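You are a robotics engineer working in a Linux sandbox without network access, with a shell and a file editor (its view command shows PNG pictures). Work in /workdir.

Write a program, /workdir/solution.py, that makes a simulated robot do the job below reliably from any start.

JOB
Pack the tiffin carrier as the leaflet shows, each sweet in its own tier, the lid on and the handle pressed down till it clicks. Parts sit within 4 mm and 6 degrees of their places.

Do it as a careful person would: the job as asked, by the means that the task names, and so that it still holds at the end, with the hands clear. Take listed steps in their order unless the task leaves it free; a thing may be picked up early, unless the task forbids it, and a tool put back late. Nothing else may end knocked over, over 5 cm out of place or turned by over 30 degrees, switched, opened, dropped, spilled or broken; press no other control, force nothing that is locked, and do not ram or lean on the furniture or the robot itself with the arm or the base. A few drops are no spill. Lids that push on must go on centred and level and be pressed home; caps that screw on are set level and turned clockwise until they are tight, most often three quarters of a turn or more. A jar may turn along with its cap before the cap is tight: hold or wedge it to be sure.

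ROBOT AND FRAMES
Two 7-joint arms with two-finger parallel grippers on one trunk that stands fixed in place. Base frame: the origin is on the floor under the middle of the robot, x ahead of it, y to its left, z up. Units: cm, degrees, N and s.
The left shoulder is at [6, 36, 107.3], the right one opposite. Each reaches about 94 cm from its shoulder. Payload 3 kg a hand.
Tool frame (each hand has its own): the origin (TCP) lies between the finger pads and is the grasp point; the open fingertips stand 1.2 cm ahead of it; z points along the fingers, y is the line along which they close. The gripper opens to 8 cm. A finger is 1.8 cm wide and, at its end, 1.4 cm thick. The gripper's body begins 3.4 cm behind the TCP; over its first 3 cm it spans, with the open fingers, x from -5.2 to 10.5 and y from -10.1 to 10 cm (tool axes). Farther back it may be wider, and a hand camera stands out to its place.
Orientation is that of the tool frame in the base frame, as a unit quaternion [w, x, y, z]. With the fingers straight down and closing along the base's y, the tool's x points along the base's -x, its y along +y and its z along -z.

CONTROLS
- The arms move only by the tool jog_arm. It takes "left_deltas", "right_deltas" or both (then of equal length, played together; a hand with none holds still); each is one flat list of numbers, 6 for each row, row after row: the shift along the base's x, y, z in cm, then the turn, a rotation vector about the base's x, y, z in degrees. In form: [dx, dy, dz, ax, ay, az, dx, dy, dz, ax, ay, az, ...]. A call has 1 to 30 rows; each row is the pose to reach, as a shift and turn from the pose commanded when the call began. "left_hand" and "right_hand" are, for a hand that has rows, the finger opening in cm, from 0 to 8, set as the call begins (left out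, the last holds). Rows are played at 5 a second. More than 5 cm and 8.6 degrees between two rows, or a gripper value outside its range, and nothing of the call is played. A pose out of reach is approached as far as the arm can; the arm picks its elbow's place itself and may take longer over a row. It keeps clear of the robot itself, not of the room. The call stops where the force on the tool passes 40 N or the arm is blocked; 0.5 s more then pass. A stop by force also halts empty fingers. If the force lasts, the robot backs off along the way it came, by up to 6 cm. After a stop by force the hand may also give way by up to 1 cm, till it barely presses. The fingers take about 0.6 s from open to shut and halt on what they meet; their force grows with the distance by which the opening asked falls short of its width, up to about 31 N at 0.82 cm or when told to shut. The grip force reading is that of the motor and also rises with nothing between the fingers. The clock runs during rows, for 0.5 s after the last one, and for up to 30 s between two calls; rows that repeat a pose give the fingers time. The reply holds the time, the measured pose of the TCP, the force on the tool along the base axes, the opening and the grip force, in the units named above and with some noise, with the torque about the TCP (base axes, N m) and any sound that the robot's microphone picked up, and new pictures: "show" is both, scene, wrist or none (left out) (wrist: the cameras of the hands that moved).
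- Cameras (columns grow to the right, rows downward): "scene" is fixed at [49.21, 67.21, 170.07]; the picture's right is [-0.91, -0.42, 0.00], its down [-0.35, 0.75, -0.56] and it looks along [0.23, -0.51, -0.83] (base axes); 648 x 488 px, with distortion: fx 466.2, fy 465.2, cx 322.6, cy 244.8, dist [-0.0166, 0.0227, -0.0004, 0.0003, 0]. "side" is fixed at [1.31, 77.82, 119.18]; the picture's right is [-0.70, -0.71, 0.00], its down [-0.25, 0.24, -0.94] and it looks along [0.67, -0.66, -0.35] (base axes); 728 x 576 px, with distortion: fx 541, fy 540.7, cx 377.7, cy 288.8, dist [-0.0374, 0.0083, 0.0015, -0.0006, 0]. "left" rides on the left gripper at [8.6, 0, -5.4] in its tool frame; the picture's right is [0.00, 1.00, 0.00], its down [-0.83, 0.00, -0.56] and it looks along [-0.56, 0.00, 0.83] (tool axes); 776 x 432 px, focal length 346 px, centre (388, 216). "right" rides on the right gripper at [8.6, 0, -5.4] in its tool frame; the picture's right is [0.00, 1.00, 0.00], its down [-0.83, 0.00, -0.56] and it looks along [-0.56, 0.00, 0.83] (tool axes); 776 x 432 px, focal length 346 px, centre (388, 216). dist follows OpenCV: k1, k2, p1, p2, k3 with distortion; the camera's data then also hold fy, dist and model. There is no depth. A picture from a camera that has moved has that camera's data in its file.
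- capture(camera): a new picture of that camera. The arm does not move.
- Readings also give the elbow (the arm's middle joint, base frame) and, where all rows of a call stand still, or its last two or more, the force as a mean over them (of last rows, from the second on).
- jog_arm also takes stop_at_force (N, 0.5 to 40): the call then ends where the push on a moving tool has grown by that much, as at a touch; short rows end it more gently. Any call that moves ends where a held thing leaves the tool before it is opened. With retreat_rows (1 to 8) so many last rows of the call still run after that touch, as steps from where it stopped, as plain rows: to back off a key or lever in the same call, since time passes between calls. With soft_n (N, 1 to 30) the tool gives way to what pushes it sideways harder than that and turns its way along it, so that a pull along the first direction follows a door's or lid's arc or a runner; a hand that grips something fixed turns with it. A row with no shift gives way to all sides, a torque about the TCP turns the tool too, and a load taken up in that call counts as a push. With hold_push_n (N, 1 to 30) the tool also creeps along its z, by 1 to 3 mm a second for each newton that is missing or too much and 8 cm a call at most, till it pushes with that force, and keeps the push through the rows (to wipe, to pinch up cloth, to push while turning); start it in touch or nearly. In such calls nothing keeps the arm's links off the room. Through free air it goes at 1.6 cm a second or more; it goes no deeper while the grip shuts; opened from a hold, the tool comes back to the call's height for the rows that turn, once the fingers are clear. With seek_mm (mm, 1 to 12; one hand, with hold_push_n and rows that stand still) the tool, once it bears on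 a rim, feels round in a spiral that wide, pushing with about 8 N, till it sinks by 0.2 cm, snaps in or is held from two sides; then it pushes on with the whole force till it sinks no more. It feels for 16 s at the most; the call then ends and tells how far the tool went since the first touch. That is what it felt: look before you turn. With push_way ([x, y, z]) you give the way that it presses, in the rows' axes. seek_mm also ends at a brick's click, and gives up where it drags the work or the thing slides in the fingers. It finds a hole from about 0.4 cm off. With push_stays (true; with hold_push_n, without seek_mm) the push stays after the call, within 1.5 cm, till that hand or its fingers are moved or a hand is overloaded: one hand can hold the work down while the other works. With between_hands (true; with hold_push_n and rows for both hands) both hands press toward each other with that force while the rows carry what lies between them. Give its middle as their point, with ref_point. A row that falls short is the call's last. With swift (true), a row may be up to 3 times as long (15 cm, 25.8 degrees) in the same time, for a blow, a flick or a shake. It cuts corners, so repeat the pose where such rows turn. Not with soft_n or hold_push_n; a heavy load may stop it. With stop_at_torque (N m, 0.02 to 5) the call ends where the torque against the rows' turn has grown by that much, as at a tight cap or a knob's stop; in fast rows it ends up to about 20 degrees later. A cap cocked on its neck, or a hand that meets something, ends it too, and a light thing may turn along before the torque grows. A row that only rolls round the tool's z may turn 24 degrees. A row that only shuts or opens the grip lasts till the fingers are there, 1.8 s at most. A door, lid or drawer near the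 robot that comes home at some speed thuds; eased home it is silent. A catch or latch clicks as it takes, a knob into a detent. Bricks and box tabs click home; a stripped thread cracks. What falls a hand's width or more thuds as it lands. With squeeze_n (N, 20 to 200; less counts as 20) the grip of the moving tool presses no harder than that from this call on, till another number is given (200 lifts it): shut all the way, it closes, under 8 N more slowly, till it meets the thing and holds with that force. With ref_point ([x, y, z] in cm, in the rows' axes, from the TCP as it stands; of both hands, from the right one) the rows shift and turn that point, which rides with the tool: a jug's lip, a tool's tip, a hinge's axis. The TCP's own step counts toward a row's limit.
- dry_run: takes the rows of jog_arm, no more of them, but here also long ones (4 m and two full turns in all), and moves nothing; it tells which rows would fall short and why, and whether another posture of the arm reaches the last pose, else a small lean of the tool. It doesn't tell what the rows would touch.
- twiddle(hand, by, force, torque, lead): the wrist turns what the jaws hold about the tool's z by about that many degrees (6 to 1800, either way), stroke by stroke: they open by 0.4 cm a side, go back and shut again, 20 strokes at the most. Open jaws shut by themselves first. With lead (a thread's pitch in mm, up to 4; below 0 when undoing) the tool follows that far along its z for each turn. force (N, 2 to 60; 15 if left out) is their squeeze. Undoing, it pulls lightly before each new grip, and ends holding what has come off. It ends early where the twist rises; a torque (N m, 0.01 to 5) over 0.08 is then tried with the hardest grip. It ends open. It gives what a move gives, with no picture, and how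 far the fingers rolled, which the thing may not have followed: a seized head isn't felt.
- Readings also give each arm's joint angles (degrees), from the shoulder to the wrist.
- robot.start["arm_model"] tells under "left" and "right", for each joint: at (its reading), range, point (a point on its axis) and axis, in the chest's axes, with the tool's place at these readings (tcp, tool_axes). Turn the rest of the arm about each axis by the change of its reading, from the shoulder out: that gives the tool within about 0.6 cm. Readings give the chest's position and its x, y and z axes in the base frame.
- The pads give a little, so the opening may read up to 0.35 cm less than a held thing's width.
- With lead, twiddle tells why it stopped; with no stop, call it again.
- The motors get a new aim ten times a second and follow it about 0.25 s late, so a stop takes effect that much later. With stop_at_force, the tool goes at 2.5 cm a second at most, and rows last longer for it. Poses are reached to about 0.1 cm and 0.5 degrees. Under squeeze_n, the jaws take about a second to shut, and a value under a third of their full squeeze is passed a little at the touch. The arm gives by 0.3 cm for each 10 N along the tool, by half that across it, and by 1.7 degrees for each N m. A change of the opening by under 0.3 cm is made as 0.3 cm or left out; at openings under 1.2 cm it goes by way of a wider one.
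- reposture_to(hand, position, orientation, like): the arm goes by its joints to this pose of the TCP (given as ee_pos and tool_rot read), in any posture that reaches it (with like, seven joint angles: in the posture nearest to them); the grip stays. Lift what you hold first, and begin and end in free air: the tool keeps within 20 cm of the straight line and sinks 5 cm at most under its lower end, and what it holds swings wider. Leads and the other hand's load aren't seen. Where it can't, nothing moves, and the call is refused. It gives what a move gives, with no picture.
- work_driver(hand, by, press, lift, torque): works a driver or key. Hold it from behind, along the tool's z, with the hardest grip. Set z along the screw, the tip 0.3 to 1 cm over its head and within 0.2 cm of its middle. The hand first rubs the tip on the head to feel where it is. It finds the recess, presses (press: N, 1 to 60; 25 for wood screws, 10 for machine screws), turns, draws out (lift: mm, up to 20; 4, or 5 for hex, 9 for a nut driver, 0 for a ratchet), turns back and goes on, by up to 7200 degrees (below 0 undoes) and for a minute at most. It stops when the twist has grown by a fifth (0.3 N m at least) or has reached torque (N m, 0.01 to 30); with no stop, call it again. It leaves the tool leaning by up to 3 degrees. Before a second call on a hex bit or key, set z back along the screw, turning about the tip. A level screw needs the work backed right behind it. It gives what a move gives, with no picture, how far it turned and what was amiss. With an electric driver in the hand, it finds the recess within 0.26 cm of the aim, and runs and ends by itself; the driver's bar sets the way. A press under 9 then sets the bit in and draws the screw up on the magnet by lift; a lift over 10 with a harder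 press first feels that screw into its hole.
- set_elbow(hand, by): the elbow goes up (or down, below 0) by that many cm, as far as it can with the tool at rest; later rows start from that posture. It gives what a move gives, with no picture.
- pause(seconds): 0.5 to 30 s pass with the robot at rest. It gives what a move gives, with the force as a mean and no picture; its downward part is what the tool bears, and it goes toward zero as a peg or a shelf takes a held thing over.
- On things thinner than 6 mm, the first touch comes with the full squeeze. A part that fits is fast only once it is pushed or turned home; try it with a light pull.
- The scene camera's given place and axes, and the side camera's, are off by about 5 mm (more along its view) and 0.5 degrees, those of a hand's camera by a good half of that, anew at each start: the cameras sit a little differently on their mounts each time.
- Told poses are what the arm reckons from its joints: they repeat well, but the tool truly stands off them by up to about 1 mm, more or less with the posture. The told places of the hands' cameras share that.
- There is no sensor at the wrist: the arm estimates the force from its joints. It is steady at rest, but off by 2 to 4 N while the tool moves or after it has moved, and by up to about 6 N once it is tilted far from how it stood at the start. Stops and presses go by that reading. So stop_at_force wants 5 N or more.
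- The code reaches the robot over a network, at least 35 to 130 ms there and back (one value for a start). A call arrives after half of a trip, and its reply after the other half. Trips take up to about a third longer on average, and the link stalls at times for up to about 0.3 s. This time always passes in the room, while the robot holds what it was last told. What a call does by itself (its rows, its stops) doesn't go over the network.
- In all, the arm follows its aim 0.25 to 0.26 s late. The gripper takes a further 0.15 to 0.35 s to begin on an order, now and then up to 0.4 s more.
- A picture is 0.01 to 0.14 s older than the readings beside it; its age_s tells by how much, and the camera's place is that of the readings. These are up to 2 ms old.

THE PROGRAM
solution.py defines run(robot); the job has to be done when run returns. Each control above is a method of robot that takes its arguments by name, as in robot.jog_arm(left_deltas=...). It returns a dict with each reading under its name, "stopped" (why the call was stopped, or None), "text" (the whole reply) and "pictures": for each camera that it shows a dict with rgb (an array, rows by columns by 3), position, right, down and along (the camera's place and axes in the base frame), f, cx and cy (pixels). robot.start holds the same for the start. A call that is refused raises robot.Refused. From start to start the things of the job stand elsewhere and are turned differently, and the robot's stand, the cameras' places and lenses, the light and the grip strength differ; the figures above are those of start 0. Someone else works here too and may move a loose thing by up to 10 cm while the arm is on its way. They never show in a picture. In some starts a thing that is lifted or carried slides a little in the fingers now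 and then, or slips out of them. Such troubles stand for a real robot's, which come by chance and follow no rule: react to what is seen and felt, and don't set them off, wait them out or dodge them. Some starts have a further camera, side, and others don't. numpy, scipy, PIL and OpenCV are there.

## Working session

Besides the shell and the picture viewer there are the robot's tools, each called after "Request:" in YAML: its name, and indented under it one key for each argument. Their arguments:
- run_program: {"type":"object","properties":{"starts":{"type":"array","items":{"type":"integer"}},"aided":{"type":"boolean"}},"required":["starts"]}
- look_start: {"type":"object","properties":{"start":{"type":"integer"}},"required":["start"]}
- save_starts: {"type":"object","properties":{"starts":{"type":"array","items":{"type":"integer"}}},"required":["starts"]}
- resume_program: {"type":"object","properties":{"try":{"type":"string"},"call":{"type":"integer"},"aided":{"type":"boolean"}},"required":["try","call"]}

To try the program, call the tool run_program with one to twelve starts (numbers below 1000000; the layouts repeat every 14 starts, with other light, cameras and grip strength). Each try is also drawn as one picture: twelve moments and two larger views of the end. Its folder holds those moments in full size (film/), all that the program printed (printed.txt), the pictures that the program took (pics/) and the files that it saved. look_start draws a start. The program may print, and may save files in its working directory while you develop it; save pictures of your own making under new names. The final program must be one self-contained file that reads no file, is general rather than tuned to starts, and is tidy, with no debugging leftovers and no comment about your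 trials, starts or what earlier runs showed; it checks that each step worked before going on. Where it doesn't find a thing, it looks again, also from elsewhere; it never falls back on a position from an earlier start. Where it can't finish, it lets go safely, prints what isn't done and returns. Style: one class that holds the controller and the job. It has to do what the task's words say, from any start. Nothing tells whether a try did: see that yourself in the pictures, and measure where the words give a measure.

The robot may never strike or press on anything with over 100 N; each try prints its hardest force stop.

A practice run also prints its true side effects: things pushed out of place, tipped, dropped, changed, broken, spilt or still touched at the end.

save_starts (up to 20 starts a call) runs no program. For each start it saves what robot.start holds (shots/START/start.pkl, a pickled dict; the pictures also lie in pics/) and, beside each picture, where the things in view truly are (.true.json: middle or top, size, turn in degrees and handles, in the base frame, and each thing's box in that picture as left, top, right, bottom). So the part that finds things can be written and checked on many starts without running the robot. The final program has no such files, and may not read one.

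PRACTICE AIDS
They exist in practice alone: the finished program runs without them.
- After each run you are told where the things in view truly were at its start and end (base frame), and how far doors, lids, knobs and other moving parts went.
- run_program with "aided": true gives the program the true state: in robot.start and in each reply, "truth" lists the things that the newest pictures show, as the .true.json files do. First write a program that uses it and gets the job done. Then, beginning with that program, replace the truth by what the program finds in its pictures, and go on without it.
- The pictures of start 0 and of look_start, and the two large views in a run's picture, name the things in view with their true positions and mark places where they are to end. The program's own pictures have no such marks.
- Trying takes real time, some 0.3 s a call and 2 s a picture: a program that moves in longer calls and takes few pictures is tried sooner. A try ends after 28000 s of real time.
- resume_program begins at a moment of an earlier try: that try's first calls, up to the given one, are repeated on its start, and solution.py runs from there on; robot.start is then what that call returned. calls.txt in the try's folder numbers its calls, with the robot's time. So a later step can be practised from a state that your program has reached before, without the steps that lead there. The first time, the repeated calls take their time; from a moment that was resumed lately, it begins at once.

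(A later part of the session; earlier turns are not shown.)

```bash
cd /workdir/runs && cut -c1-190 016_start1/log.txt | head -150
```

```text
PICK c18 frame left cost 1.2 lean 0 yaw -90 slant 0 from [71.64 10.48 72.  ] to [68.  8. 72.]
  obs c21 frame err[0.03 0.04 0.05] yaw0.1 tilt0.0/0  
  obs c23 frame err[-0.02 -0.01  0.05] yaw-0.2 tilt0.0/0 MOVED ['frame 5.9'] 
TROUBLE c23 the frame isn't where it was
PICK c28 green tier left cost 0.7 lean 0 yaw 0 slant 0 from [84.15 28.23 71.96] to [65.9   9.23 72.32]
  obs c32 green tier err[ 0.02  0.11 -0.02] yaw-0.0 tilt0.3/0  
  obs c34 green tier err[0.06 0.09 0.01] yaw-0.1 tilt0.1/0  
   c36 t71 l [78.96, 29.92, 76.02] F [-1.1, 0.1, 1.2] w None 3.05 0.0  
   c37 t72 l [78.97, 29.95, 76.04] F [-1.2, 0.2, 1.6] w 0.0 0.41 31.1  
  load c39 green tier sup 0.84/0.81 n62 d [-0.01 -0.    0.03] [-0.4 -0.  -0.2] err[ 0.01  0.07 -0.02] yaw-0.3 tilt0.6/1
  conveyed c39-41 7s
  load c43 green tier sup 0.84/0.76 n62 d [ 0.01 -0.02 -0.  ] [-0.4  0.  -0.1] err[ 0.    0.01 -0.01] yaw-0.3 tilt0.3/0
  obs c43 frame err[ 0.02 -0.01  0.05] yaw-0.4 tilt0.0/0  
  load c49 green tier sup 0.87/0.81 n62 d [-0.03 -0.   -0.03] [ 0.  -0.1  0. ] err[-0.05 -0.   -0.08] yaw-0.3 tilt0.3/0
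  obs c49 frame err[-0.01 -0.04  0.05] yaw-0.4 tilt0.0/0  
   c54 t94 l [71.22, 8.65, 80.83] F [-1.0, 0.8, 0.3] w None 0.41 30.7  
   c55 t97 l [71.26, 8.59, 76.29] F [-1.0, 0.0, 1.7] w None 0.41 31.0 stopped in row 10 (left hand): the force on t 
  lowered [ 0.04 -0.01 -0.03]
   c56 t98 l [71.22, 8.57, 76.31] F [-0.4, 0.0, 1.2] w 2.2 2.21 0.1  
   c58 t103 l [71.19, 8.55, 99.87] F [-0.8, -0.7, 1.3] w 8.0 8.0 0.0  
  obs c59 green tier err[ 0.08  0.05 -0.05] yaw-0.2 tilt0.4/0  
  SEAT c59 green tier [ 0.37  0.44 -0.07] 0.4 err[ 0.08  0.05 -0.05] yaw-0.2 tilt0.4/0 true [ 0.   -0.1   0.35]
TROUBLE c59 the green tier doesn't sit right
   c66 t116 r [65.76, 9.13, 100.01] F [0.0, -1.0, -0.1] w 8.0 8.0 0.0  
  obs c67 green tier err[ 0.02 -0.12  0.1 ] yaw-0.2 tilt0.5/0  
  SEAT c67 green tier [ 0.09 -0.01  0.08] 0.5 err[ 0.02 -0.12  0.1 ] yaw-0.2 tilt0.5/0 true [ 0.   -0.1   0.35]
PICK c71 palm cake right cost 0.9 lean 0 yaw 97.5 slant 0 from [ 62.93 -25.56  72.15] to [65.93  9.21 72.92]
  obs c75 palm cake err[-0.07 -0.26 -0.  ] yaw0.0 tilt6.2/14  
  obs c77 palm cake err[ 0.01 -0.5   0.33] yaw0.0 tilt8.1/14  
   c79 t134 r [62.95, -26.02, 75.65] F [0.1, -0.5, 0.5] w None 6.6 0.0  
   c80 t136 r [62.95, -26.04, 75.67] F [0.1, 0.9, 0.8] w 5.2 5.2 0.1  
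   c81 t137 r [62.95, -26.04, 75.66] F [0.1, 0.8, 0.9] w 4.85 4.82 0.3  
   c82 t138 r [62.96, -26.04, 75.7] F [0.2, 0.7, 1.1] w 4.5 3.94 12.9 stopped in row 1 (right hand): the held thing 
  load c84 palm cake sup 0.64/0.64 n47 d [ 0.01 -0.   -0.16] [ 0.1 -0.9  0.1] err[ 0.1  -0.56  0.59] yaw0.0 tilt9.2/14
  conveyed c84-86 7s
  load c88 palm cake sup 0.64/0.64 n47 d [ 0.02 -0.    0.59] [ 0.1 -1.3  0.1] err[ 0.31 -0.45  0.49] yaw0.0 tilt10.2/11
  obs c88 frame err[ 0.02 -0.2   0.05] yaw-0.2 tilt0.0/0  
  load c93 palm cake sup 0.74/0.74 n47 d [0.01 0.01 0.07] [-0.2 -0.5 -0. ] err[ 0.25 -0.37  0.46] yaw0.0 tilt10.8/11
  obs c93 frame err[-0.01 -0.22  0.05] yaw-0.3 tilt0.0/0  
   c95 t155 r [65.93, 9.08, 76.68] F [-0.4, -0.4, -1.6] w None 4.54 1.6 stopped in row 11 (right hand): the force on  
  lowered [ 0.03 -0.01  0.36]
   c96 t156 r [65.92, 9.09, 76.68] F [0.9, -0.6, -0.9] w 5.4 5.42 0.1  
   c98 t159 r [65.9, 9.03, 100.01] F [-1.0, -1.3, -0.4] w 8.0 8.0 0.0  
  obs c99 palm cake err[ 0.02 -0.18  0.06] yaw0.0 tilt0.4/0  
  SEAT c99 palm cake [-0.31  0.23 -0.  ] 0.0 err[ 0.01 -0.19  0.07] yaw0.0 tilt0.0/0 true [-0.3  0.2  0.9]
   c103 t166 r [65.62, 9.32, 76.39] F [0.0, 0.0, -0.1] w None 5.8 0.0  
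   c104 t167 r [65.62, 9.32, 76.38] F [0.9, -0.9, -1.1] w 5.2 5.18 0.2  
   c105 t168 r [65.62, 9.32, 76.38] F [1.0, -0.9, -1.2] w 4.85 4.9 0.0  
   c106 t169 r [65.62, 9.32, 76.4] F [1.1, -0.7, -0.7] w 4.5 4.39 3.5 stopped in row 1 (right hand): the held thing 
   c116 t178 r [65.91, 9.08, 76.25] F [0.1, 0.6, -0.4] w 5.4 5.38 0.2  
   c118 t181 r [65.94, 9.07, 100.02] F [-0.6, -0.7, 0.4] w 8.0 7.98 0.0  
  obs c119 palm cake err[ 0.04 -0.18  0.06] yaw0.0 tilt0.0/0  
  SEAT c119 palm cake [-0.09 -0.05 -0.  ] 0.0 err[ 0.04 -0.18  0.07] yaw0.0 tilt0.0/0 true [-0.1 -0.1  0.9]
PICK c123 yellow tier left cost 0.3 lean 0 yaw 180 slant 0 from [64.89 41.79 72.09] to [65.94  9.24 77.12]
  obs c127 yellow tier err[ 0.03  0.   -0.  ] yaw0.3 tilt0.2/0  
  obs c129 yellow tier err[ 0.   -0.   -0.01] yaw0.4 tilt0.0/0  
   c131 t201 l [59.58, 40.66, 75.96] F [-0.6, -0.6, 2.2] w None 2.96 0.0  
   c132 t202 l [59.59, 40.66, 75.98] F [-0.3, -0.7, 2.4] w 0.0 0.41 30.3  
  load c134 yellow tier sup 0.88/0.70 n65 d [-0.02 -0.07 -0.05] [ 0.3 -0.1  0.1] err[-0.02  0.03 -0.02] yaw0.5 tilt0.5/1
  conveyed c134-136 6s
  load c138 yellow tier sup 0.91/0.86 n65 d [ 0.04  0.03 -0.  ] [ 0.2 -0.1  0.1] err[ 0.03 -0.02 -0.04] yaw0.5 tilt0.2/0
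  obs c138 frame err[ 0.04 -0.06  0.05] yaw-0.3 tilt0.0/0  
  load c144 yellow tier sup 0.86/0.85 n65 d [-0.01  0.01  0.01] [0. 0. 0.] err[0.04 0.01 0.  ] yaw-0.4 tilt0.1/0
  obs c144 frame err[ 0.04 -0.04  0.05] yaw-0.3 tilt0.0/0  
   c146 t219 l [60.71, 9.96, 81.04] F [-1.2, -0.1, 1.6] w None 0.41 31.0  
   c147 t220 l [60.67, 9.95, 81.04] F [-1.9, -0.3, 2.7] w None 0.41 31.7 stopped in row 1 (left hand): the force on th 
  lowered [ 0.    0.03 -0.04]
   c148 t221 l [60.68, 9.96, 81.04] F [-1.4, -0.8, 2.4] w 2.2 2.21 0.0  
   c150 t224 l [60.72, 9.96, 100.01] F [-1.2, -0.3, 0.8] w 8.0 7.96 0.0  
  obs c151 yellow tier err[ 0.07 -0.07 -0.03] yaw-0.3 tilt0.2/0  
  SEAT c151 yellow tier [-0.01  0.02 -0.05] 0.4 err[ 0.07 -0.07 -0.03] yaw-0.3 tilt0.2/0 true [0.   0.   5.15]
PICK c155 cotton cake left cost 0.9 lean 0 yaw 322.5 slant 0 from [ 61.97 -14.11  72.55] to [65.97  9.22 77.72]
  obs c159 cotton cake err[ 0.19 -0.03 -0.11] yaw0.0 tilt1.4/0  
  obs c161 cotton cake err[ 0.14 -0.01 -0.01] yaw0.0 tilt2.4/0  
   c165 t244 l [62.0, -13.94, 75.65] F [-1.2, 0.5, 2.1] w None 6.56 0.0  
   c166 t246 l [62.0, -13.94, 75.64] F [-1.2, 0.3, 2.0] w 5.2 5.16 0.2  
   c167 t247 l [62.0, -13.94, 75.65] F [-1.2, 0.2, 2.2] w 4.85 4.7 1.9  
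   c168 t248 l [62.0, -13.95, 75.66] F [-1.7, 1.0, 3.8] w 4.5 3.97 13.5 stopped in row 1 (left hand): the held thing  
  load c170 cotton cake sup 0.81/0.81 n32 d [-0.   -0.01  0.12] [ 0.2 -0.3  0. ] err[ 0.04 -0.01  0.03] yaw0.0 tilt2.6/0
  conveyed c170-171 5s
  load c173 cotton cake sup 0.84/0.84 n31 d [-0.   -0.    0.04] [ 0.2 -0.3  0. ] err[-0.02 -0.06  0.14] yaw0.0 tilt3.2/1
  obs c173 frame err[ 0.05 -0.05  0.05] yaw-0.4 tilt0.0/0  MISS ['handle']
  load c177 cotton cake sup 0.84/0.84 n31 d [-0.   -0.    0.06] [ 0.2 -0.3  0. ] err[ 0.02 -0.08  0.05] yaw0.0 tilt3.7/1
  obs c177 frame err[ 0.07 -0.01  0.05] yaw-0.1 tilt0.0/0  
   c182 t264 l [66.01, 9.22, 80.94] F [-1.7, 0.7, 0.6] w None 4.55 2.3  
  lowered [ 0.04 -0.1   0.11]
   c183 t265 l [66.01, 9.22, 80.94] F [-1.5, 0.8, 0.9] w 5.4 5.35 0.0  
   c185 t268 l [66.05, 9.27, 100.0] F [-1.2, -0.1, 1.2] w 8.0 7.94 0.1  
  obs c186 cotton cake err[0.06 0.01 0.09] yaw0.0 tilt0.2/0  
  SEAT c186 cotton cake [ 0.11 -0.05  0.  ] 0.0 err[0.06 0.   0.07] yaw0.0 tilt0.0/0 true [ 0.1 -0.1  5.7]
PICK c190 blue tier right cost 2.6 lean -10 yaw 0 slant 10 from [85.5  -3.53 72.03] to [65.97  9.22 81.92]
  obs c194 blue tier err[-0.06 -0.18  0.11] yaw0.3 tilt0.3/0  
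  obs c196 blue tier err[-0.07 -0.19  0.13] yaw0.3 tilt0.1/0  
   c198 t286 r [79.98, -4.03, 76.08] F [0.6, -1.5, 0.0] w None 3.59 0.0  
   c199 t287 r [79.94, -4.02, 76.02] F [-0.5, -0.4, -0.4] w 0.0 0.41 30.8  
  load c201 blue tier sup 0.62/0.62 n53 d [0.02 0.08 0.15] [-0.2 -0.4  0.9] err[-0.06 -0.18  0.1 ] yaw3.3 tilt9.4/9
  conveyed c201-202 4s
  load c204 blue tier sup 0.43/0.53 n56 d [-0.13  0.05  0.02] [-0.3 -1.3  1.6] err[-0.13 -0.11  0.19] yaw4.0 tilt1.2/1
  obs c204 frame err[-0.01 -0.14  0.05] yaw-0.7 tilt0.0/0  
  load c208 blue tier sup 0.67/0.76 n58 d [-0.31  0.01  0.2 ] [0.7 0.6 3.3] err[-0.13 -0.04  0.09] yaw0.2 tilt0.8/1
  obs c208 frame err[-0.04 -0.14  0.05] yaw-0.2 tilt0.0/0  
   c212 t302 r [60.69, 9.43, 86.18] F [0.2, -1.1, 0.2] w None 0.34 31.4 stopped in row 11 (right hand): the force on  
  lowered [ 0.02  0.08 -0.04]
   c213 t303 r [60.69, 9.44, 86.18] F [0.1, -1.0, 0.1] w 2.2 2.24 0.1  
   c215 t306 r [60.63, 9.34, 99.97] F [1.2, 0.3, -0.4] w 8.0 8.0 0.1  
  obs c216 blue tier err[-0.05 -0.11  0.12] yaw0.3 tilt0.4/0  
  SEAT c216 blue tier [0.09 0.01 0.1 ] 0.6 err[-0.05 -0.11  0.12] yaw0.3 tilt0.4/0 true [0.1  0.   9.95]
PICK c220 coconut custard left cost 1.1 lean 0 yaw 232.5 slant 0 from [66.59 25.86 71.92] to [66.02  9.29 82.52]
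  obs c224 coconut custard err[0.12 0.09 0.1 ] yaw0.0 tilt1.3/0  
  obs c226 coconut custard err[0.06 0.08 0.05] yaw0.0 tilt0.6/0  
   c228 t324 l [66.51, 25.88, 74.99] F [-1.0, 0.0, 2.0] w None 6.55 0.1  
   c229 t325 l [66.51, 25.9, 74.97] F [-1.0, 0.1, 1.9] w 5.2 5.15 0.0  
   c230 t326 l [66.42, 25.83, 74.95] F [-1.1, -0.1, 2.0] w 4.85 4.81 0.1  
   c231 t327 l [66.5, 25.89, 75.0] F [-1.0, -0.6, 2.6] w 4.5 4.48 1.8 stopped in row 1 (left hand): the held thing  
  load c233 coconut custard sup 0.72/0.72 n46 d [ 0.01  0.01 -0.06] [-0.1 -1.2  0. ] err[0.07 0.15 0.12] yaw0.0 tilt0.5/0
  conveyed c233-234 4s
  load c236 coconut custard sup 0.78/0.78 n46 d [ 0.    0.   -0.02] [-0.  -0.4 -0. ] err[-0.03  0.13  0.15] yaw0.0 tilt1.1/0
  obs c236 frame err[0.11 0.02 0.05] yaw-0.4 tilt0.0/0  
  load c241 coconut custard sup 0.83/0.83 n46 d [ 0.    0.   -0.01] [-0.  -0.1 -0. ] err[-0.04  0.15  0.18] yaw0.0 tilt1.2/0
  obs c241 frame err[0.11 0.01 0.05] yaw-0.2 tilt0.0/0  
   c246 t344 l [66.03, 9.2, 85.46] F [-2.0, 0.0, 3.8] w None 4.48 2.5  
  lowered [ 0.03 -0.1   0.13]
   c247 t345 l [65.99, 9.25, 85.34] F [-0.9, 0.2, 0.7] w 5.4 5.38 0.1  
   c249 t348 l [66.04, 9.2, 99.93] F [0.0, -0.3, 1.4] w 8.0 7.98 0.0  
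  obs c250 coconut custard err[0.06 0.02 0.09] yaw0.0 tilt0.1/0  
  SEAT c250 coconut custard [ 0.05 -0.21  0.  ] 0.0 err[0.06 0.02 0.07] yaw0.0 tilt0.0/0 true [ 0.1 -0.2 10.5]
   c254 t354 l [66.07, 9.14, 85.9] F [-0.8, 0.3, 0.9] w None 5.78 0.0  
   c255 t356 l [66.05, 9.14, 85.91] F [-0.9, 0.1, 0.6] w 5.2 5.18 0.2  
   c256 t357 l [66.05, 9.14, 85.9] F [-1.0, 0.2, 0.7] w 4.85 4.9 0.2  
   c257 t358 l [66.06, 9.14, 85.91] F [-0.7, 0.2, 0.6] w 4.5 4.5 1.3 stopped in row 1 (left hand): the held thing  
   c264 t364 l [66.0, 9.34, 85.81] F [-1.4, -0.3, 2.5] w 5.4 5.42 0.0  
   c266 t368 l [65.99, 9.32, 100.0] F [-1.4, -0.3, 0.7] w 8.0 8.0 0.0  
  obs c267 coconut custard err[0.04 0.02 0.06] yaw0.0 tilt0.1/0  
  SEAT c267 coconut custard [-0.08  0.1  -0.  ] 0.0 err[0.04 0.02 0.07] yaw0.0 tilt0.0/0 true [ 0.   0.1 10.5]
PICK c271 lid left cost 0.1 lean 0 yaw 322.5 slant 0 from [82.07 48.63 72.17] to [65.99  9.33 86.55]
  obs c275 lid err[-0.01 -0.03 -0.02] yaw0.0 tilt0.2/0  
  obs c277 lid err[ 0.03 -0.06 -0.07] yaw0.0 tilt0.1/0  
   c279 t383 l [82.17, 48.58, 75.19] F [-0.6, -0.6, 1.4] w None 4.5 0.0  
   c280 t384 l [82.18, 48.58, 75.25] F [-1.0, -0.4, 0.6] w 0.0 2.1 31.2  
  load c282 lid sup 0.97/0.81 n62 d [ 0.09 -0.01 -0.09] [-0.1 -0.3 -0. ] err[ 0.01  0.05 -0.  ] yaw0.0 tilt0.1/0
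  conveyed c282-284 7s
  load c286 lid sup 0.92/0.92 n62 d [-0.   -0.02  0.  ] [-0.  0. -0.] err[-0.01 -0.03 -0.  ] yaw0.0 tilt0.2/0
  obs c286 frame err[0.11 0.01 0.05] yaw-0.4 tilt0.0/0  
  load c292 lid sup 0.90/0.90 n62 d [-0.03 -0.05  0.02] [-0.  0. -0.] err[-0.02 -0.08 -0.03] yaw0.0 tilt0.1/0
  obs c292 frame err[0.08 0.01 0.05] yaw-0.3 tilt0.0/0  
   c294 t401 l [66.09, 9.3, 89.72] F [-1.6, 0.4, 2.3] w None 2.1 30.9 stopped in row 9 (left hand): the force on th 
  lowered [ 0.02  0.03 -0.11]
   c295 t402 l [66.09, 9.3, 89.72] F [-1.2, 0.4, 2.0] w 4.0 4.0 0.1  
   c297 t405 l [66.02, 9.32, 99.99] F [-0.9, -0.8, 1.0] w 8.0 8.0 0.1  
  obs c298 lid err[ 0.04 -0.04 -0.04] yaw0.0 tilt0.3/0  
```

```bash
cd /workdir/runs && grep -n -A70 'PICK.*handle' 016_start3/log.txt | cut -c1-190 | head -90; echo ======; grep -A40 'PICK.*handle' 016_start2/log.txt | cut -c1-190 | head -40
```

```text
164:PICK c324 handle right cost 4.1 lean 10 yaw -90 slant 0 from [ 78.86 -26.82  73.77] to [ 66. -28.  80.]
165-  obs c328 handle err[-0.15 -0.08  0.1 ] yaw-0.5 tilt98.2/98  
166-  obs c330 handle err[-0.13  0.01  0.15] yaw-0.5 tilt98.2/98  
167-   c333 t430 r [72.6, -24.33, 74.5] F [0.5, 0.7, -0.4] w None 4.0 0.0  
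168-   c334 t432 r [72.61, -24.34, 74.51] F [0.9, 0.4, -1.1] w 0.0 1.31 40.7  
169-  load c336 handle sup 0.97/0.69 n30 d [0.1  0.04 0.02] [0.  0.7 0. ] err[-0.15 -0.14  0.15] yaw-0.3 tilt99.0/98
170-  conveyed c336-337 3s
171-  load c338 handle sup 1.00/0.94 n32 d [-0.   -0.   -0.02] [-0.3  0.3 -0.3] err[-0.14 -0.19 -0.01] yaw0.2 tilt41.3/40
172-  load c342 handle sup 1.00/1.00 n32 d [-0.  0. -0.] [ 0.   0.1 -0.1] err[-0.13 -0.16 -0.02] yaw0.3 tilt41.4/40
173-   c345 t448 l [66.0, -23.67, 84.93] F [1.3, -0.4, -2.3] w None 4.48 0.1  
174-   c346 t449 l [66.02, -23.65, 84.94] F [1.3, 0.0, -2.1] w 0.0 1.7 40.8  
175-   c347 t450 r [59.49, -27.66, 81.33] F [-1.5, -0.5, 0.3] w 4.0 4.0 0.1  
176-  conveyed c350-352 6s
177-  load c354 handle sup 0.75/0.88 n59 d [ 0.12  0.05 -0.37] [ 1.6 -0.7  0. ] err[ 0.08 -0.06  0.16] yaw-0.1 tilt1.8/2
178-  obs c354 frame err[-0.05 -0.05  0.05] yaw0.6 tilt0.0/0  
179-  load c357 handle sup 0.81/0.81 n57 d [-0.    0.01 -0.13] [ 0.1 -0.1 -0.2] err[ 0.06 -0.08  0.27] yaw0.5 tilt0.3/1
180-  obs c357 frame err[-0.08 -0.06  0.05] yaw0.3 tilt0.0/0  
181-   c362 t471 l [74.8, 6.82, 94.24] F [-0.9, -0.6, 0.7] w None 1.7 41.0 stopped in row 6 (left hand): the force on th 
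182-  lowered [ 0.02 -0.01  0.35]
183-   c363 t472 l [74.8, 6.82, 94.23] F [-1.4, -0.5, 0.2] w 4.0 4.0 0.1  
184-   c365 t474 l [74.74, 6.85, 100.02] F [-0.6, 0.2, 0.7] w 8.0 8.0 0.0  
185-  obs c366 handle err[-0.   -0.11  0.03] yaw-0.3 tilt0.8/0  
186-  SEAT c366 handle [-0.1  -0.01  0.08] 0.9 err[-0.   -0.11  0.03] yaw-0.3 tilt0.8/0 true [-0.1  0.  15.9]
187-   c368 t479 l [74.86, 6.83, 96.56] F [-0.8, 0.2, 1.7] w None 0.0 32.3 stopped in row 13 (left hand): the force on t 
188-   c369 t481 l [74.89, 6.84, 96.55] F [-0.9, 0.5, 2.5] w None 0.0 32.1 stopped in row 5 (left hand): the force on th 
189-   c370 t483 l [74.86, 6.86, 96.55] F [-1.1, 0.0, 2.9] w None 0.0 31.6 stopped in row 6 (left hand): the force on th 
190-   c371 t485 l [74.89, 6.93, 96.58] F [-0.5, 0.1, 4.9] w None 0.0 31.8 stopped in row 9 (left hand): the force on th 
191-   c373 t487 l [74.78, 6.89, 99.84] F [-1.6, 0.3, 0.7] w 8.0 8.0 0.0  
192-  obs c374 handle err[ 0.03 -0.11  0.1 ] yaw-0.2 tilt0.8/0  
193-  SEAT c374 handle [-0.08 -0.02  0.15] 0.8 err[ 0.03 -0.11  0.1 ] yaw-0.2 tilt0.8/0 true [-0.1  0.  15.9]
194-   c376 t492 l [74.96, 6.91, 96.57] F [-0.4, -0.9, 1.9] w None 0.0 32.3 stopped in row 15 (left hand): the force on t 
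195-   c377 t494 l [74.97, 6.84, 96.57] F [-0.2, -0.8, 2.9] w None 0.0 31.7 stopped in row 6 (left hand): the force on th 
196-   c378 t496 l [74.95, 6.86, 96.57] F [0.0, -1.1, 1.8] w None 0.0 31.1 stopped in row 6 (left hand): the force on th 
197-   c379 t498 l [74.99, 6.81, 96.57] F [0.3, 0.2, 2.8] w None 0.0 31.7 stopped in row 9 (left hand): the force on th 
198-TROUBLE c379 the handle doesn't go home
199-   c387 t512 l [74.75, 7.1, 100.1] F [-1.8, -1.0, 1.5] w 8.0 8.0 0.0  
200-  obs c388 handle err[ 0.07 -0.02  0.01] yaw-0.1 tilt0.5/0  
201-  SEAT c388 handle [-0.09 -0.04  0.06] 0.7 err[ 0.07 -0.02  0.01] yaw-0.1 tilt0.5/0 true [-0.1 -0.1 15.9]
202-   c390 t517 l [74.92, 6.8, 96.57] F [-2.2, -0.5, 1.5] w None 0.0 31.3 stopped in row 13 (left hand): the force on t 
203-   c391 t519 l [74.92, 6.8, 96.57] F [-1.8, -0.3, 1.9] w None 0.0 32.1 stopped in row 5 (left hand): the force on th 
204-   c392 t521 l [74.93, 6.82, 96.57] F [-1.7, -0.9, 1.5] w None 0.0 31.5 stopped in row 6 (left hand): the force on th 
205-   c393 t523 l [75.0, 6.83, 96.56] F [-0.7, -0.1, 5.2] w None 0.0 32.2 stopped in row 9 (left hand): the force on th 
206-   c395 t525 l [74.85, 6.84, 99.92] F [-1.6, -0.7, -0.5] w 8.0 7.94 0.1  
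207-  obs c396 handle err[-0.08 -0.02  0.1 ] yaw-0.1 tilt0.8/0  
208-  SEAT c396 handle [-0.06 -0.03  0.15] 0.8 err[-0.08 -0.02  0.1 ] yaw-0.1 tilt0.8/0 true [ 0.  -0.1 15.9]
209-   c398 t530 l [74.87, 6.84, 96.57] F [-1.8, -0.1, 1.5] w None 0.0 31.4 stopped in row 14 (left hand): the force on t 
210-   c399 t532 l [74.88, 6.86, 96.57] F [-1.1, -0.4, 3.1] w None 0.0 31.7 stopped in row 6 (left hand): the force on th 
211-   c400 t534 l [74.89, 6.86, 96.57] F [-1.2, 0.3, 2.2] w None 0.0 31.8 stopped in row 6 (left hand): the force on th 
212-   c401 t536 l [74.93, 6.85, 96.56] F [-1.3, 0.5, 3.1] w None 0.0 32.0 stopped in row 10 (left hand): the force on t 
213-TROUBLE c401 the handle doesn't go home
214-   c409 t548 l [74.85, 6.94, 100.05] F [-0.8, 0.5, 1.6] w 8.0 8.0 0.1  
215-  obs c410 handle err[ 0.11 -0.07  0.01] yaw-0.3 tilt0.2/0  
216-  SEAT c410 handle [-0.03 -0.01  0.06] 0.6 err[ 0.11 -0.07  0.01] yaw-0.3 tilt0.2/0 true [-0.1  0.  15.9]
217-   c412 t553 l [74.94, 6.86, 96.56] F [-0.1, -0.2, 3.4] w None 0.0 31.8 stopped in row 13 (left hand): the force on t 
218-   c413 t555 l [74.95, 6.91, 96.56] F [0.3, 0.3, 2.1] w None 0.0 31.7 stopped in row 6 (left hand): the force on th 
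219-   c414 t557 l [74.96, 6.95, 96.57] F [0.2, 0.3, 2.1] w None 0.0 32.5 stopped in row 6 (left hand): the force on th 
220-   c415 t559 l [74.96, 6.87, 96.58] F [0.2, -0.1, 2.8] w None 0.0 32.1 stopped in row 9 (left hand): the force on th 
221-   c417 t562 l [74.93, 6.9, 99.88] F [-1.3, 0.1, 0.2] w 8.0 8.0 0.0  
222-  obs c418 handle err[ 0.01 -0.08  0.11] yaw0.2 tilt0.8/0  
223-  SEAT c418 handle [ 0.09 -0.03  0.16] 0.8 err[ 0.01 -0.08  0.11] yaw0.2 tilt0.8/0 true [ 0.  -0.1 15.9]
224-   c420 t566 l [74.94, 6.75, 96.56] F [-1.2, 0.7, 1.7] w None 0.0 28.4 stopped in row 14 (left hand): the force on t 
225-   c421 t568 l [74.96, 6.78, 96.55] F [-1.0, 0.2, 2.5] w None 0.0 29.1 stopped in row 5 (left hand): the force on th 
226-   c422 t570 l [74.97, 6.76, 96.55] F [-1.1, -0.3, 1.7] w None 0.0 28.4 stopped in row 6 (left hand): the force on th 
227-   c423 t572 l [75.03, 6.74, 96.59] F [-0.3, 0.4, 4.2] w None 0.0 28.3 stopped in row 9 (left hand): the force on th 
228-TROUBLE c423 the handle doesn't go home
229-   c431 t584 l [74.8, 6.93, 99.97] F [-0.6, 0.5, 0.6] w 8.0 7.94 0.1  
230-  obs c432 handle err[-0.03 -0.03 -0.02] yaw0.4 tilt0.7/0  
231-  SEAT c432 handle [-0.1  -0.05  0.03] 0.7 err[-0.03 -0.03 -0.02] yaw0.4 tilt0.7/0 true [ 0.  -0.1 15.9]
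232-   c434 t589 l [74.89, 6.83, 96.56] F [-0.8, 0.5, 1.1] w None 0.0 27.8 stopped in row 14 (left hand): the force on t 
233-   c435 t591 l [74.93, 6.82, 96.55] F [-1.1, 0.4, 3.6] w None 0.0 27.7 stopped in row 6 (left hand): the force on th 
234-   c436 t592 l [74.94, 6.79, 96.56] F [-1.4, -0.1, 3.5] w None 0.0 27.7 stopped in row 6 (left hand): the force on th 
======
PICK c316 handle right cost 5.8 lean -10 yaw -90 slant 0 from [ 87.95 -17.27  73.67] to [ 73. -20.  84.]
  obs c320 handle err[-0.08  0.08 -0.12] yaw0.1 tilt98.1/98  
  obs c322 handle err[-0.15  0.02 -0.08] yaw0.4 tilt98.3/98  
   c324 t414 r [83.39, -12.36, 74.23] F [0.2, 0.0, -0.5] w None 3.96 0.0  
   c325 t416 r [83.4, -12.37, 74.21] F [0.1, -0.3, -0.6] w 0.0 1.3 40.1  
  load c327 handle sup 0.84/0.92 n77 d [ 0.05  0.12 -0.05] [-0.3 -0.5 -0. ] err[-0.17 -0.09 -0.01] yaw-0.0 tilt98.1/98
  conveyed c327-328 4s
  load c329 handle sup 0.91/0.82 n77 d [ 0.1  -0.03  0.06] [-0.3  0.1 -0.5] err[-0.15  0.03 -0.22] yaw1.1 tilt40.8/41
  load c332 handle sup 0.92/0.91 n77 d [ 0.03  0.   -0.05] [-0.3 -0.2 -0.2] err[-0.13 -0.03 -0.26] yaw1.4 tilt40.7/41
   c334 t432 l [72.95, -15.67, 88.86] F [2.5, -0.4, -0.2] w None 4.49 0.1  
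   c335 t433 l [72.96, -15.67, 88.9] F [2.0, -1.1, -0.2] w 0.0 1.68 39.7  
   c336 t434 r [66.49, -19.65, 85.2] F [0.7, 1.3, 0.1] w 4.0 4.0 0.1  
   c341 t445 l [80.49, -0.88, 83.34] F [2.3, -1.2, -0.6] w None 0.0 31.4 stopped in row 17 (left hand): the held thing 
TROUBLE c341 the handle slipped out of the fingers
TROUBLE c346 there is no way to bring the handle to the carrier
TROUBLE c350 there is no way to bring the handle to the carrier
TROUBLE c354 there is no way to bring the handle to the carrier
TROUBLE c358 there is no way to bring the handle to the carrier
TROUBLE c362 there is no way to bring the handle to the carrier
TROUBLE c366 there is no way to bring the handle to the carrier
TROUBLE c370 there is no way to bring the handle to the carrier
TROUBLE c374 there is no way to bring the handle to the carrier
TROUBLE c378 there is no way to bring the handle to the carrier
```

```bash
cd /workdir/runs && for s in 1 2 3 4 5 6; do echo "== $s"; grep -E 'PICK.*(cake|custard)|w 4.85|w 4.5 .*(stopped|$)|snap' 016_start$s/log.txt | grep -v 'w 4.5 4.[45][0-9]* 0.[01] *$' | cut -c1-125 | sed -e 's/\[[^]]*\] F \[[^]]*\]//' ; done
```

```text
== 1
PICK c71 palm cake right cost 0.9 lean 0 yaw 97.5 slant 0 from [ 62.93 -25.56  72.15] to [65.93  9.21 72.92]
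   c81 t137 r  w 4.85 4.82 0.3  
   c82 t138 r  w 4.5 3.94 12.9 stopped in row 1 (right hand): the held thing 
   c105 t168 r  w 4.85 4.9 0.0  
   c106 t169 r  w 4.5 4.39 3.5 stopped in row 1 (right hand): the held thing 
PICK c155 cotton cake left cost 0.9 lean 0 yaw 322.5 slant 0 from [ 61.97 -14.11  72.55] to [65.97  9.22 77.72]
   c167 t247 l  w 4.85 4.7 1.9  
   c168 t248 l  w 4.5 3.97 13.5 stopped in row 1 (left hand): the held thing  
PICK c220 coconut custard left cost 1.1 lean 0 yaw 232.5 slant 0 from [66.59 25.86 71.92] to [66.02  9.29 82.52]
   c230 t326 l  w 4.85 4.81 0.1  
   c231 t327 l  w 4.5 4.48 1.8 stopped in row 1 (left hand): the held thing  
   c256 t357 l  w 4.85 4.9 0.2  
   c257 t358 l  w 4.5 4.5 1.3 stopped in row 1 (left hand): the held thing  
   c348 t483 l  w None 0.0 21.9 stopped in row 5 (left hand): the force on th snap
== 2
PICK c51 palm cake right cost 3.2 lean 0 yaw 112.5 slant 0 from [ 71.3  -18.    71.68] to [58. 11. 72.]
   c61 t101 r  w 4.85 4.82 0.9 stopped in row 1 (right hand): the held thing 
   c62 t102 r  w 4.5 4.47 2.3 stopped in row 1 (right hand): the held thing 
PICK c73 palm cake left cost 1.3 lean 0 yaw 37.5 slant 0 from [57.98 11.29 71.7 ] to [82.5  25.09 72.92]
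   c84 t131 l  w 4.85 4.78 1.1  
   c85 t133 l  w 4.5 4.45 1.6 stopped in row 1 (left hand): the held thing  
   c109 t161 l  w 4.85 4.85 0.5  
   c110 t162 l  w 4.5 4.5 2.1  
PICK c158 cotton cake left cost 1.4 lean 0 yaw 7.5 slant 0 from [65.17 21.21 72.66] to [82.56 25.18 77.72]
   c168 t225 l  w 4.85 4.88 0.1  
   c169 t226 l  w 4.5 4.52 1.9  
   c190 t252 l  w 4.85 4.8 0.0  
   c191 t254 l  w 4.5 4.52 1.6  
PICK c235 coconut custard left cost 1.3 lean 0 yaw 322.5 slant 0 from [58.97 -1.6  71.73] to [82.63 25.23 82.52]
   c245 t321 l  w 4.85 4.84 1.1 stopped in row 1 (left hand): the held thing  
   c246 t322 l  w 4.5 4.49 2.6 stopped in row 1 (left hand): the held thing  
== 3
PICK c78 palm cake right cost 3.4 lean 0 yaw 97.5 slant 0 from [ 65.94 -19.45  71.98] to [ 58. -15.  72.]
   c88 t142 r  w 4.85 4.83 0.6 stopped in row 1 (right hand): the held thing 
   c89 t143 r  w 4.5 4.48 3.2  
PICK c102 palm cake left cost 0.9 lean 0 yaw 352.5 slant 0 from [ 57.96 -14.96  71.99] to [74.74  6.87 72.92]
   c112 t170 l  w 4.85 4.67 1.5  
   c113 t171 l  w 4.5 4.45 4.0 stopped in row 1 (left hand): the held thing  
PICK c169 cotton cake left cost 1.8 lean 0 yaw 337.5 slant 0 from [66.6  17.05 72.15] to [74.81  7.04 77.72]
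   c179 t251 l  w 4.85 4.83 0.6 stopped in row 1 (left hand): the held thing  
   c180 t252 l  w 4.5 4.51 3.2 stopped in row 1 (left hand): the held thing  
   c206 t281 l  w 4.85 4.83 1.1  
   c207 t282 l  w 4.5 4.48 3.1 stopped in row 1 (left hand): the held thing  
PICK c257 coconut custard left cost 0.8 lean 0 yaw 262.5 slant 0 from [58.65 18.64 72.02] to [74.82  7.05 82.52]
   c267 t353 l  w 4.85 4.67 1.3  
   c268 t354 l  w 4.5 4.45 3.1 stopped in row 1 (left hand): the held thing  
== 4
PICK c70 palm cake right cost 1.2 lean 0 yaw 112.5 slant 0 from [ 74.67 -31.87  71.99] to [62.91 15.99 72.92]
   c80 t126 r  w 4.85 4.8 0.8  
   c81 t127 r  w 4.5 4.37 3.1 stopped in row 1 (right hand): the held thing 
PICK c136 cotton cake left cost 0.9 lean 0 yaw 232.5 slant 0 from [59.77 -9.96 72.78] to [62.9  15.95 77.72]
   c146 t214 l  w 4.85 4.8 1.1  
   c147 t215 l  w 4.5 4.37 2.5 stopped in row 1 (left hand): the held thing  
== 5
PICK c73 palm cake left cost 0.9 lean 0 yaw 322.5 slant 0 from [67.95  6.75 71.88] to [70.02 69.88 72.92]
   c83 t139 l  w 4.85 4.83 1.2  
   c84 t140 l  w 4.5 4.43 4.1 stopped in row 1 (left hand): the held thing  
PICK c141 cotton cake left cost 0.9 lean 0 yaw 247.5 slant 0 from [ 57.49 -11.3   72.2 ] to [70.06 69.71 77.72]
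   c152 t230 l  w 4.85 4.82 1.0 stopped in row 1 (left hand): the held thing  
   c153 t231 l  w 4.5 4.42 3.8 stopped in row 1 (left hand): the held thing  
PICK c210 coconut custard right cost 1.2 lean 0 yaw 82.5 slant 0 from [ 60.81 -21.95  72.45] to [71.  6. 72.]
   c220 t323 r  w 4.85 4.82 0.1  
   c221 t324 r  w 4.5 3.86 11.5 stopped in row 1 (right hand): the held thing 
PICK c229 coconut custard right cost 0.7 lean 0 yaw 67.5 slant 0 from [ 59.59 -22.86  71.91] to [71.  5. 72.]
   c239 t348 r  w 4.85 4.66 1.3  
   c240 t349 r  w 4.5 4.51 1.9 stopped in row 1 (right hand): the held thing 
PICK c251 coconut custard left cost 0.8 lean 0 yaw 337.5 slant 0 from [71.24  5.19 71.89] to [69.93 69.98 82.52]
   c262 t379 l  w 4.85 4.64 0.7  
   c263 t381 l  w 4.5 4.54 2.1  
   c290 t416 l  w 4.85 4.82 0.6  
   c291 t417 l  w 4.5 4.37 2.0 stopped in row 1 (left hand): the held thing  
   c311 t436 l  w 4.85 4.88 0.4  
   c312 t437 l  w 4.5 3.82 11.2 stopped in row 1 (left hand): the held thing  
   c445 t620 l  w None 1.7 37.3 stopped in row 6 (left hand): the force on th snap
== 6
PICK c74 palm cake left cost 2.1 lean 0 yaw 217.5 slant 0 from [ 65.69 -15.06  72.81] to [66.05 64.93 72.92]
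   c85 t140 l  w 4.85 4.88 0.1  
   c86 t141 l  w 4.5 4.41 2.7 stopped in row 1 (left hand): the held thing  
PICK c142 cotton cake left cost 1.0 lean 0 yaw 247.5 slant 0 from [62.68 12.41 72.09] to [66.08 64.84 77.72]
   c152 t234 l  w 4.85 4.88 0.7  
   c153 t236 l  w 4.5 4.35 3.0  
PICK c209 coconut custard left cost 0.9 lean 0 yaw 337.5 slant 0 from [66.13  3.92 71.93] to [66.01 64.95 82.52]
   c221 t329 l  w 4.85 4.83 1.1  
   c222 t330 l  w 4.5 4.29 2.9  
PICK c230 coconut custard left cost 0.8 lean 0 yaw 307.5 slant 0 from [66.08  4.04 72.08] to [66.05 65.07 82.52]
   c241 t354 l  w 4.85 4.83 1.5  
   c242 t355 l  w 4.5 4.31 3.7  
PICK c250 coconut custard left cost 0.8 lean 0 yaw 322.5 slant 0 from [66.09  3.97 72.07] to [66.02 64.92 82.52]
   c260 t380 l  w 4.85 4.83 0.5  
   c261 t381 l  w 4.5 4.31 4.3  
   c366 t525 l  w None 0.0 33.8 stopped in row 9 (left hand): the force on th snap
```

```bash
cd /workdir/runs && grep -A75 'PICK.*custard' 016_start5/log.txt | cut -c1-170 | head -85
```

```text
PICK c210 coconut custard right cost 1.2 lean 0 yaw 82.5 slant 0 from [ 60.81 -21.95  72.45] to [71.  6. 72.]
  obs c214 coconut custard err[-0.16  0.07 -0.06] yaw0.0 tilt14.0/15  
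  obs c216 coconut custard err[-0.13  0.09 -0.1 ] yaw0.0 tilt14.2/15  
   c218 t320 r [60.66, -22.72, 75.24] F [-0.1, 1.0, 0.7] w None 6.59 0.0  
   c219 t322 r [60.66, -22.72, 75.24] F [-0.1, 1.0, 0.7] w 5.2 5.2 0.0  
   c220 t323 r [60.66, -22.72, 75.24] F [0.0, 1.0, 0.6] w 4.85 4.82 0.1  
   c221 t324 r [60.68, -22.72, 75.25] F [-1.0, 0.4, 3.2] w 4.5 3.86 11.5 stopped in row 1 (right hand): the held thing 
  load c223 coconut custard sup 0.04/0.04 n46 d [ 0.   -0.    0.39] [ 0.  -0.1  0. ] err[0.77 0.38 1.95] yaw0.0 tilt14.6/16
   c224 t327 r [60.65, -22.71, 77.75] F [0.8, -0.6, -2.5] w 5.4 5.38 0.0  
TROUBLE c224 the coconut custard slipped out of the fingers
PICK c229 coconut custard right cost 0.7 lean 0 yaw 67.5 slant 0 from [ 59.59 -22.86  71.91] to [71.  5. 72.]
  obs c233 coconut custard err[-0.11  0.1  -0.22] yaw0.0 tilt1.9/13  
  obs c235 coconut custard err[-0.16 -0.01  0.03] yaw0.0 tilt8.4/13  
   c237 t345 r [59.45, -22.97, 75.32] F [-0.1, 0.5, 1.5] w None 6.58 0.0  
   c238 t346 r [59.45, -22.97, 75.31] F [0.1, 0.5, 1.3] w 5.2 5.18 0.1  
   c239 t348 r [59.42, -22.95, 75.31] F [1.5, 0.4, 1.1] w 4.85 4.66 1.3  
   c240 t349 r [59.42, -22.95, 75.31] F [1.3, 0.3, 1.1] w 4.5 4.51 1.9 stopped in row 1 (right hand): the held thing 
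  load c242 coconut custard sup 0.33/0.33 n48 d [ 0. -0. -0.] [ 0.  -0.8  0. ] err[-0.07 -0.08 -0.  ] yaw0.0 tilt9.0/13
  conveyed c242-243 5s
   c244 t356 r [71.1, 5.08, 74.99] F [0.4, -1.2, 2.0] w None 4.5 1.7  
  lowered [0.1  0.08 0.09]
   c245 t357 r [71.1, 5.07, 74.99] F [-0.6, 0.0, 0.3] w 6.5 6.5 0.2  
PICK c251 coconut custard left cost 0.8 lean 0 yaw 337.5 slant 0 from [71.24  5.19 71.89] to [69.93 69.98 82.52]
  obs c255 coconut custard err[ 0.17 -0.01 -0.09] yaw0.0 tilt0.3/0  
  obs c257 coconut custard err[ 0.11 -0.03 -0.12] yaw0.0 tilt0.6/0  
   c260 t376 l [71.31, 5.07, 74.71] F [0.6, -0.5, 1.1] w None 6.59 0.0  
   c261 t378 l [71.31, 5.07, 74.72] F [-0.3, -1.0, -0.2] w 5.2 5.18 0.1  
   c262 t379 l [71.32, 5.07, 74.73] F [-0.4, -0.9, 0.0] w 4.85 4.64 0.7  
   c263 t381 l [71.32, 5.06, 74.75] F [0.0, -1.3, 0.0] w 4.5 4.54 2.1  
  load c265 coconut custard sup 0.72/0.72 n46 d [0.02 0.01 0.15] [-0.2 -1.1 -0. ] err[ 0.29 -0.11 -0.28] yaw0.0 tilt0.7/0
  conveyed c265-267 9s
  load c269 coconut custard sup 0.67/0.67 n46 d [0.02 0.01 0.03] [-0.2 -0.5 -0. ] err[ 0.22 -0.27 -0.36] yaw0.0 tilt1.1/0
  obs c269 frame err[0.06 0.   0.05] yaw0.4 tilt0.0/0  
  load c275 coconut custard sup 0.74/0.74 n46 d [ 0.01  0.02 -0.04] [-0.2 -0.1  0. ] err[ 0.18 -0.29 -0.3 ] yaw0.0 tilt1.5/1
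  obs c275 frame err[0.1  0.01 0.05] yaw0.6 tilt0.0/0  
   c280 t402 l [69.99, 69.99, 85.6] F [-0.3, 0.9, 0.7] w None 4.51 1.3  
  lowered [0.01 0.03 0.04]
   c281 t403 l [70.0, 69.99, 85.61] F [0.1, 1.0, 1.2] w 5.4 5.42 0.0  
   c283 t406 l [69.94, 69.95, 100.06] F [-0.4, -0.3, -0.6] w 8.0 8.0 0.0  
  obs c284 coconut custard err[ 0.09 -0.02 -0.04] yaw0.0 tilt0.4/0  
  SEAT c284 coconut custard [ 0.15  0.42 -0.01] 0.0 err[0.08 0.01 0.06] yaw0.0 tilt0.0/0 true [ 0.1  0.4 10.5]
   c288 t414 l [70.14, 70.35, 85.9] F [0.8, 1.0, 1.7] w None 5.79 0.1  
   c289 t414 l [70.14, 70.35, 85.9] F [0.7, 1.1, 1.6] w 5.2 5.2 0.0  
   c290 t416 l [70.14, 70.36, 85.9] F [0.7, 1.2, 1.7] w 4.85 4.82 0.6  
   c291 t417 l [70.14, 70.36, 85.9] F [0.8, 1.1, 1.7] w 4.5 4.37 2.0 stopped in row 1 (left hand): the held thing  
   c302 t426 l [70.01, 70.04, 85.94] F [-0.4, 0.1, 0.2] w 5.4 5.38 0.1  
   c304 t428 l [69.95, 70.01, 100.0] F [-1.8, -1.5, 0.3] w 8.0 7.97 0.0  
  obs c305 coconut custard err[-0.02  0.17 -0.02] yaw0.0 tilt0.2/0  
  SEAT c305 coconut custard [ 0.26  0.15 -0.01] 0.0 err[-0.03  0.15  0.06] yaw0.0 tilt0.0/0 true [ 0.2  0.2 10.5]
   c309 t433 l [70.12, 70.29, 85.93] F [-0.6, 1.5, 1.9] w None 5.78 0.0  
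   c310 t435 l [70.12, 70.29, 85.93] F [-0.5, 1.5, 1.9] w 5.2 5.17 0.1  
   c311 t436 l [70.12, 70.29, 85.93] F [-0.7, 1.4, 1.9] w 4.85 4.88 0.4  
   c312 t437 l [70.12, 70.28, 85.93] F [-0.7, 1.5, 1.8] w 4.5 3.82 11.2 stopped in row 1 (left hand): the held thing  
   c321 t445 l [69.85, 70.2, 85.9] F [-0.1, 1.0, -0.1] w 5.4 5.42 0.0  
   c323 t447 l [69.78, 70.2, 100.07] F [1.0, 0.0, 1.0] w 8.0 8.0 0.0  
  obs c324 coconut custard err[ 0.01  0.12 -0.07] yaw0.0 tilt0.2/0  
  SEAT c324 coconut custard [-0.01  0.07 -0.01] 0.0 err[-0.01  0.08  0.06] yaw0.0 tilt0.0/0 true [-0.1  0.2 10.5]
PICK c328 lid left cost 4.1 lean 30 yaw 202.5 slant 0 from [90.73 50.71 72.  ] to [69.95 69.88 86.55]
  obs c333 lid err[-0.07 -0.   -0.15] yaw0.0 tilt0.7/0  
  obs c335 lid err[ 0.   -0.03 -0.2 ] yaw0.0 tilt1.4/0  
   c339 t470 l [90.66, 50.68, 75.23] F [-0.6, 1.3, -0.5] w None 4.5 0.1  
   c340 t472 l [90.66, 50.71, 75.24] F [-0.4, 1.2, -0.3] w 0.0 2.1 37.3  
  load c342 lid sup 0.89/0.88 n47 d [-0.08  0.03  0.05] [-0.4  1.2 -0.2] err[-0.14 -0.13 -0.13] yaw0.0 tilt0.3/0
  conveyed c342-344 7s
  load c346 lid sup 0.96/0.92 n47 d [0.02 0.03 0.06] [-0.1  0.  -0.1] err[ 0.15 -0.1  -0.18] yaw0.0 tilt0.3/1
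  obs c346 frame UNSEEN  
TROUBLE c346 the carrier isn't where it was
  conveyed c348-349 4s
   c350 t489 l [73.0, 45.95, 75.25] F [-0.5, -1.6, 2.1] w None 2.1 36.6 stopped in row 6 (left hand): the force on th 
  lowered [ 0.04 -0.01 -0.22]
   c351 t490 l [73.0, 45.95, 75.25] F [-0.7, -1.5, 2.0] w 4.1 4.1 0.0  
PICK c357 lid left cost 0.0 lean 0 yaw 202.5 slant 0 from [72.89 45.88 72.  ] to [69.82 69.79 86.55]
  obs c361 lid err[ 0.16 -0.04 -0.07] yaw0.0 tilt0.3/0  
  obs c363 lid err[ 0.18 -0.03 -0.12] yaw0.0 tilt0.0/0  
   c365 t508 l [73.09, 45.97, 75.28] F [-0.5, 0.1, 2.3] w None 4.5 0.0  
   c366 t510 l [73.1, 45.99, 75.27] F [0.4, 2.4, 3.8] w 0.0 2.1 36.9  
  load c368 lid sup 0.92/0.92 n63 d [0.   0.07 0.08] [ 0.2 -0.1  0. ] err[ 0.18 -0.02 -0.19] yaw0.0 tilt0.1/0
  conveyed c368-369 5s
  load c371 lid sup 0.97/0.97 n63 d [-0.01  0.03  0.02] [0.2 0.2 0. ] err[ 0.15  0.02 -0.13] yaw0.0 tilt0.2/0
  obs c371 frame err[0.05 0.05 0.05] yaw0.6 tilt0.0/0  
  load c375 lid sup 0.97/0.97 n63 d [-0.05  0.03  0.02] [-0.  -0.1  0. ] err[ 0.21  0.07 -0.2 ] yaw0.0 tilt0.1/0
  obs c375 frame err[0.09 0.04 0.05] yaw0.5 tilt0.0/0  
   c378 t525 l [69.92, 69.92, 89.75] F [1.5, 0.6, 1.3] w None 2.1 37.2 stopped in row 9 (left hand): the force on th 
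  lowered [ 0.03 -0.03 -0.27]
   c379 t526 l [69.92, 69.92, 89.75] F [1.6, 0.8, 1.0] w 4.0 3.98 0.0  
```

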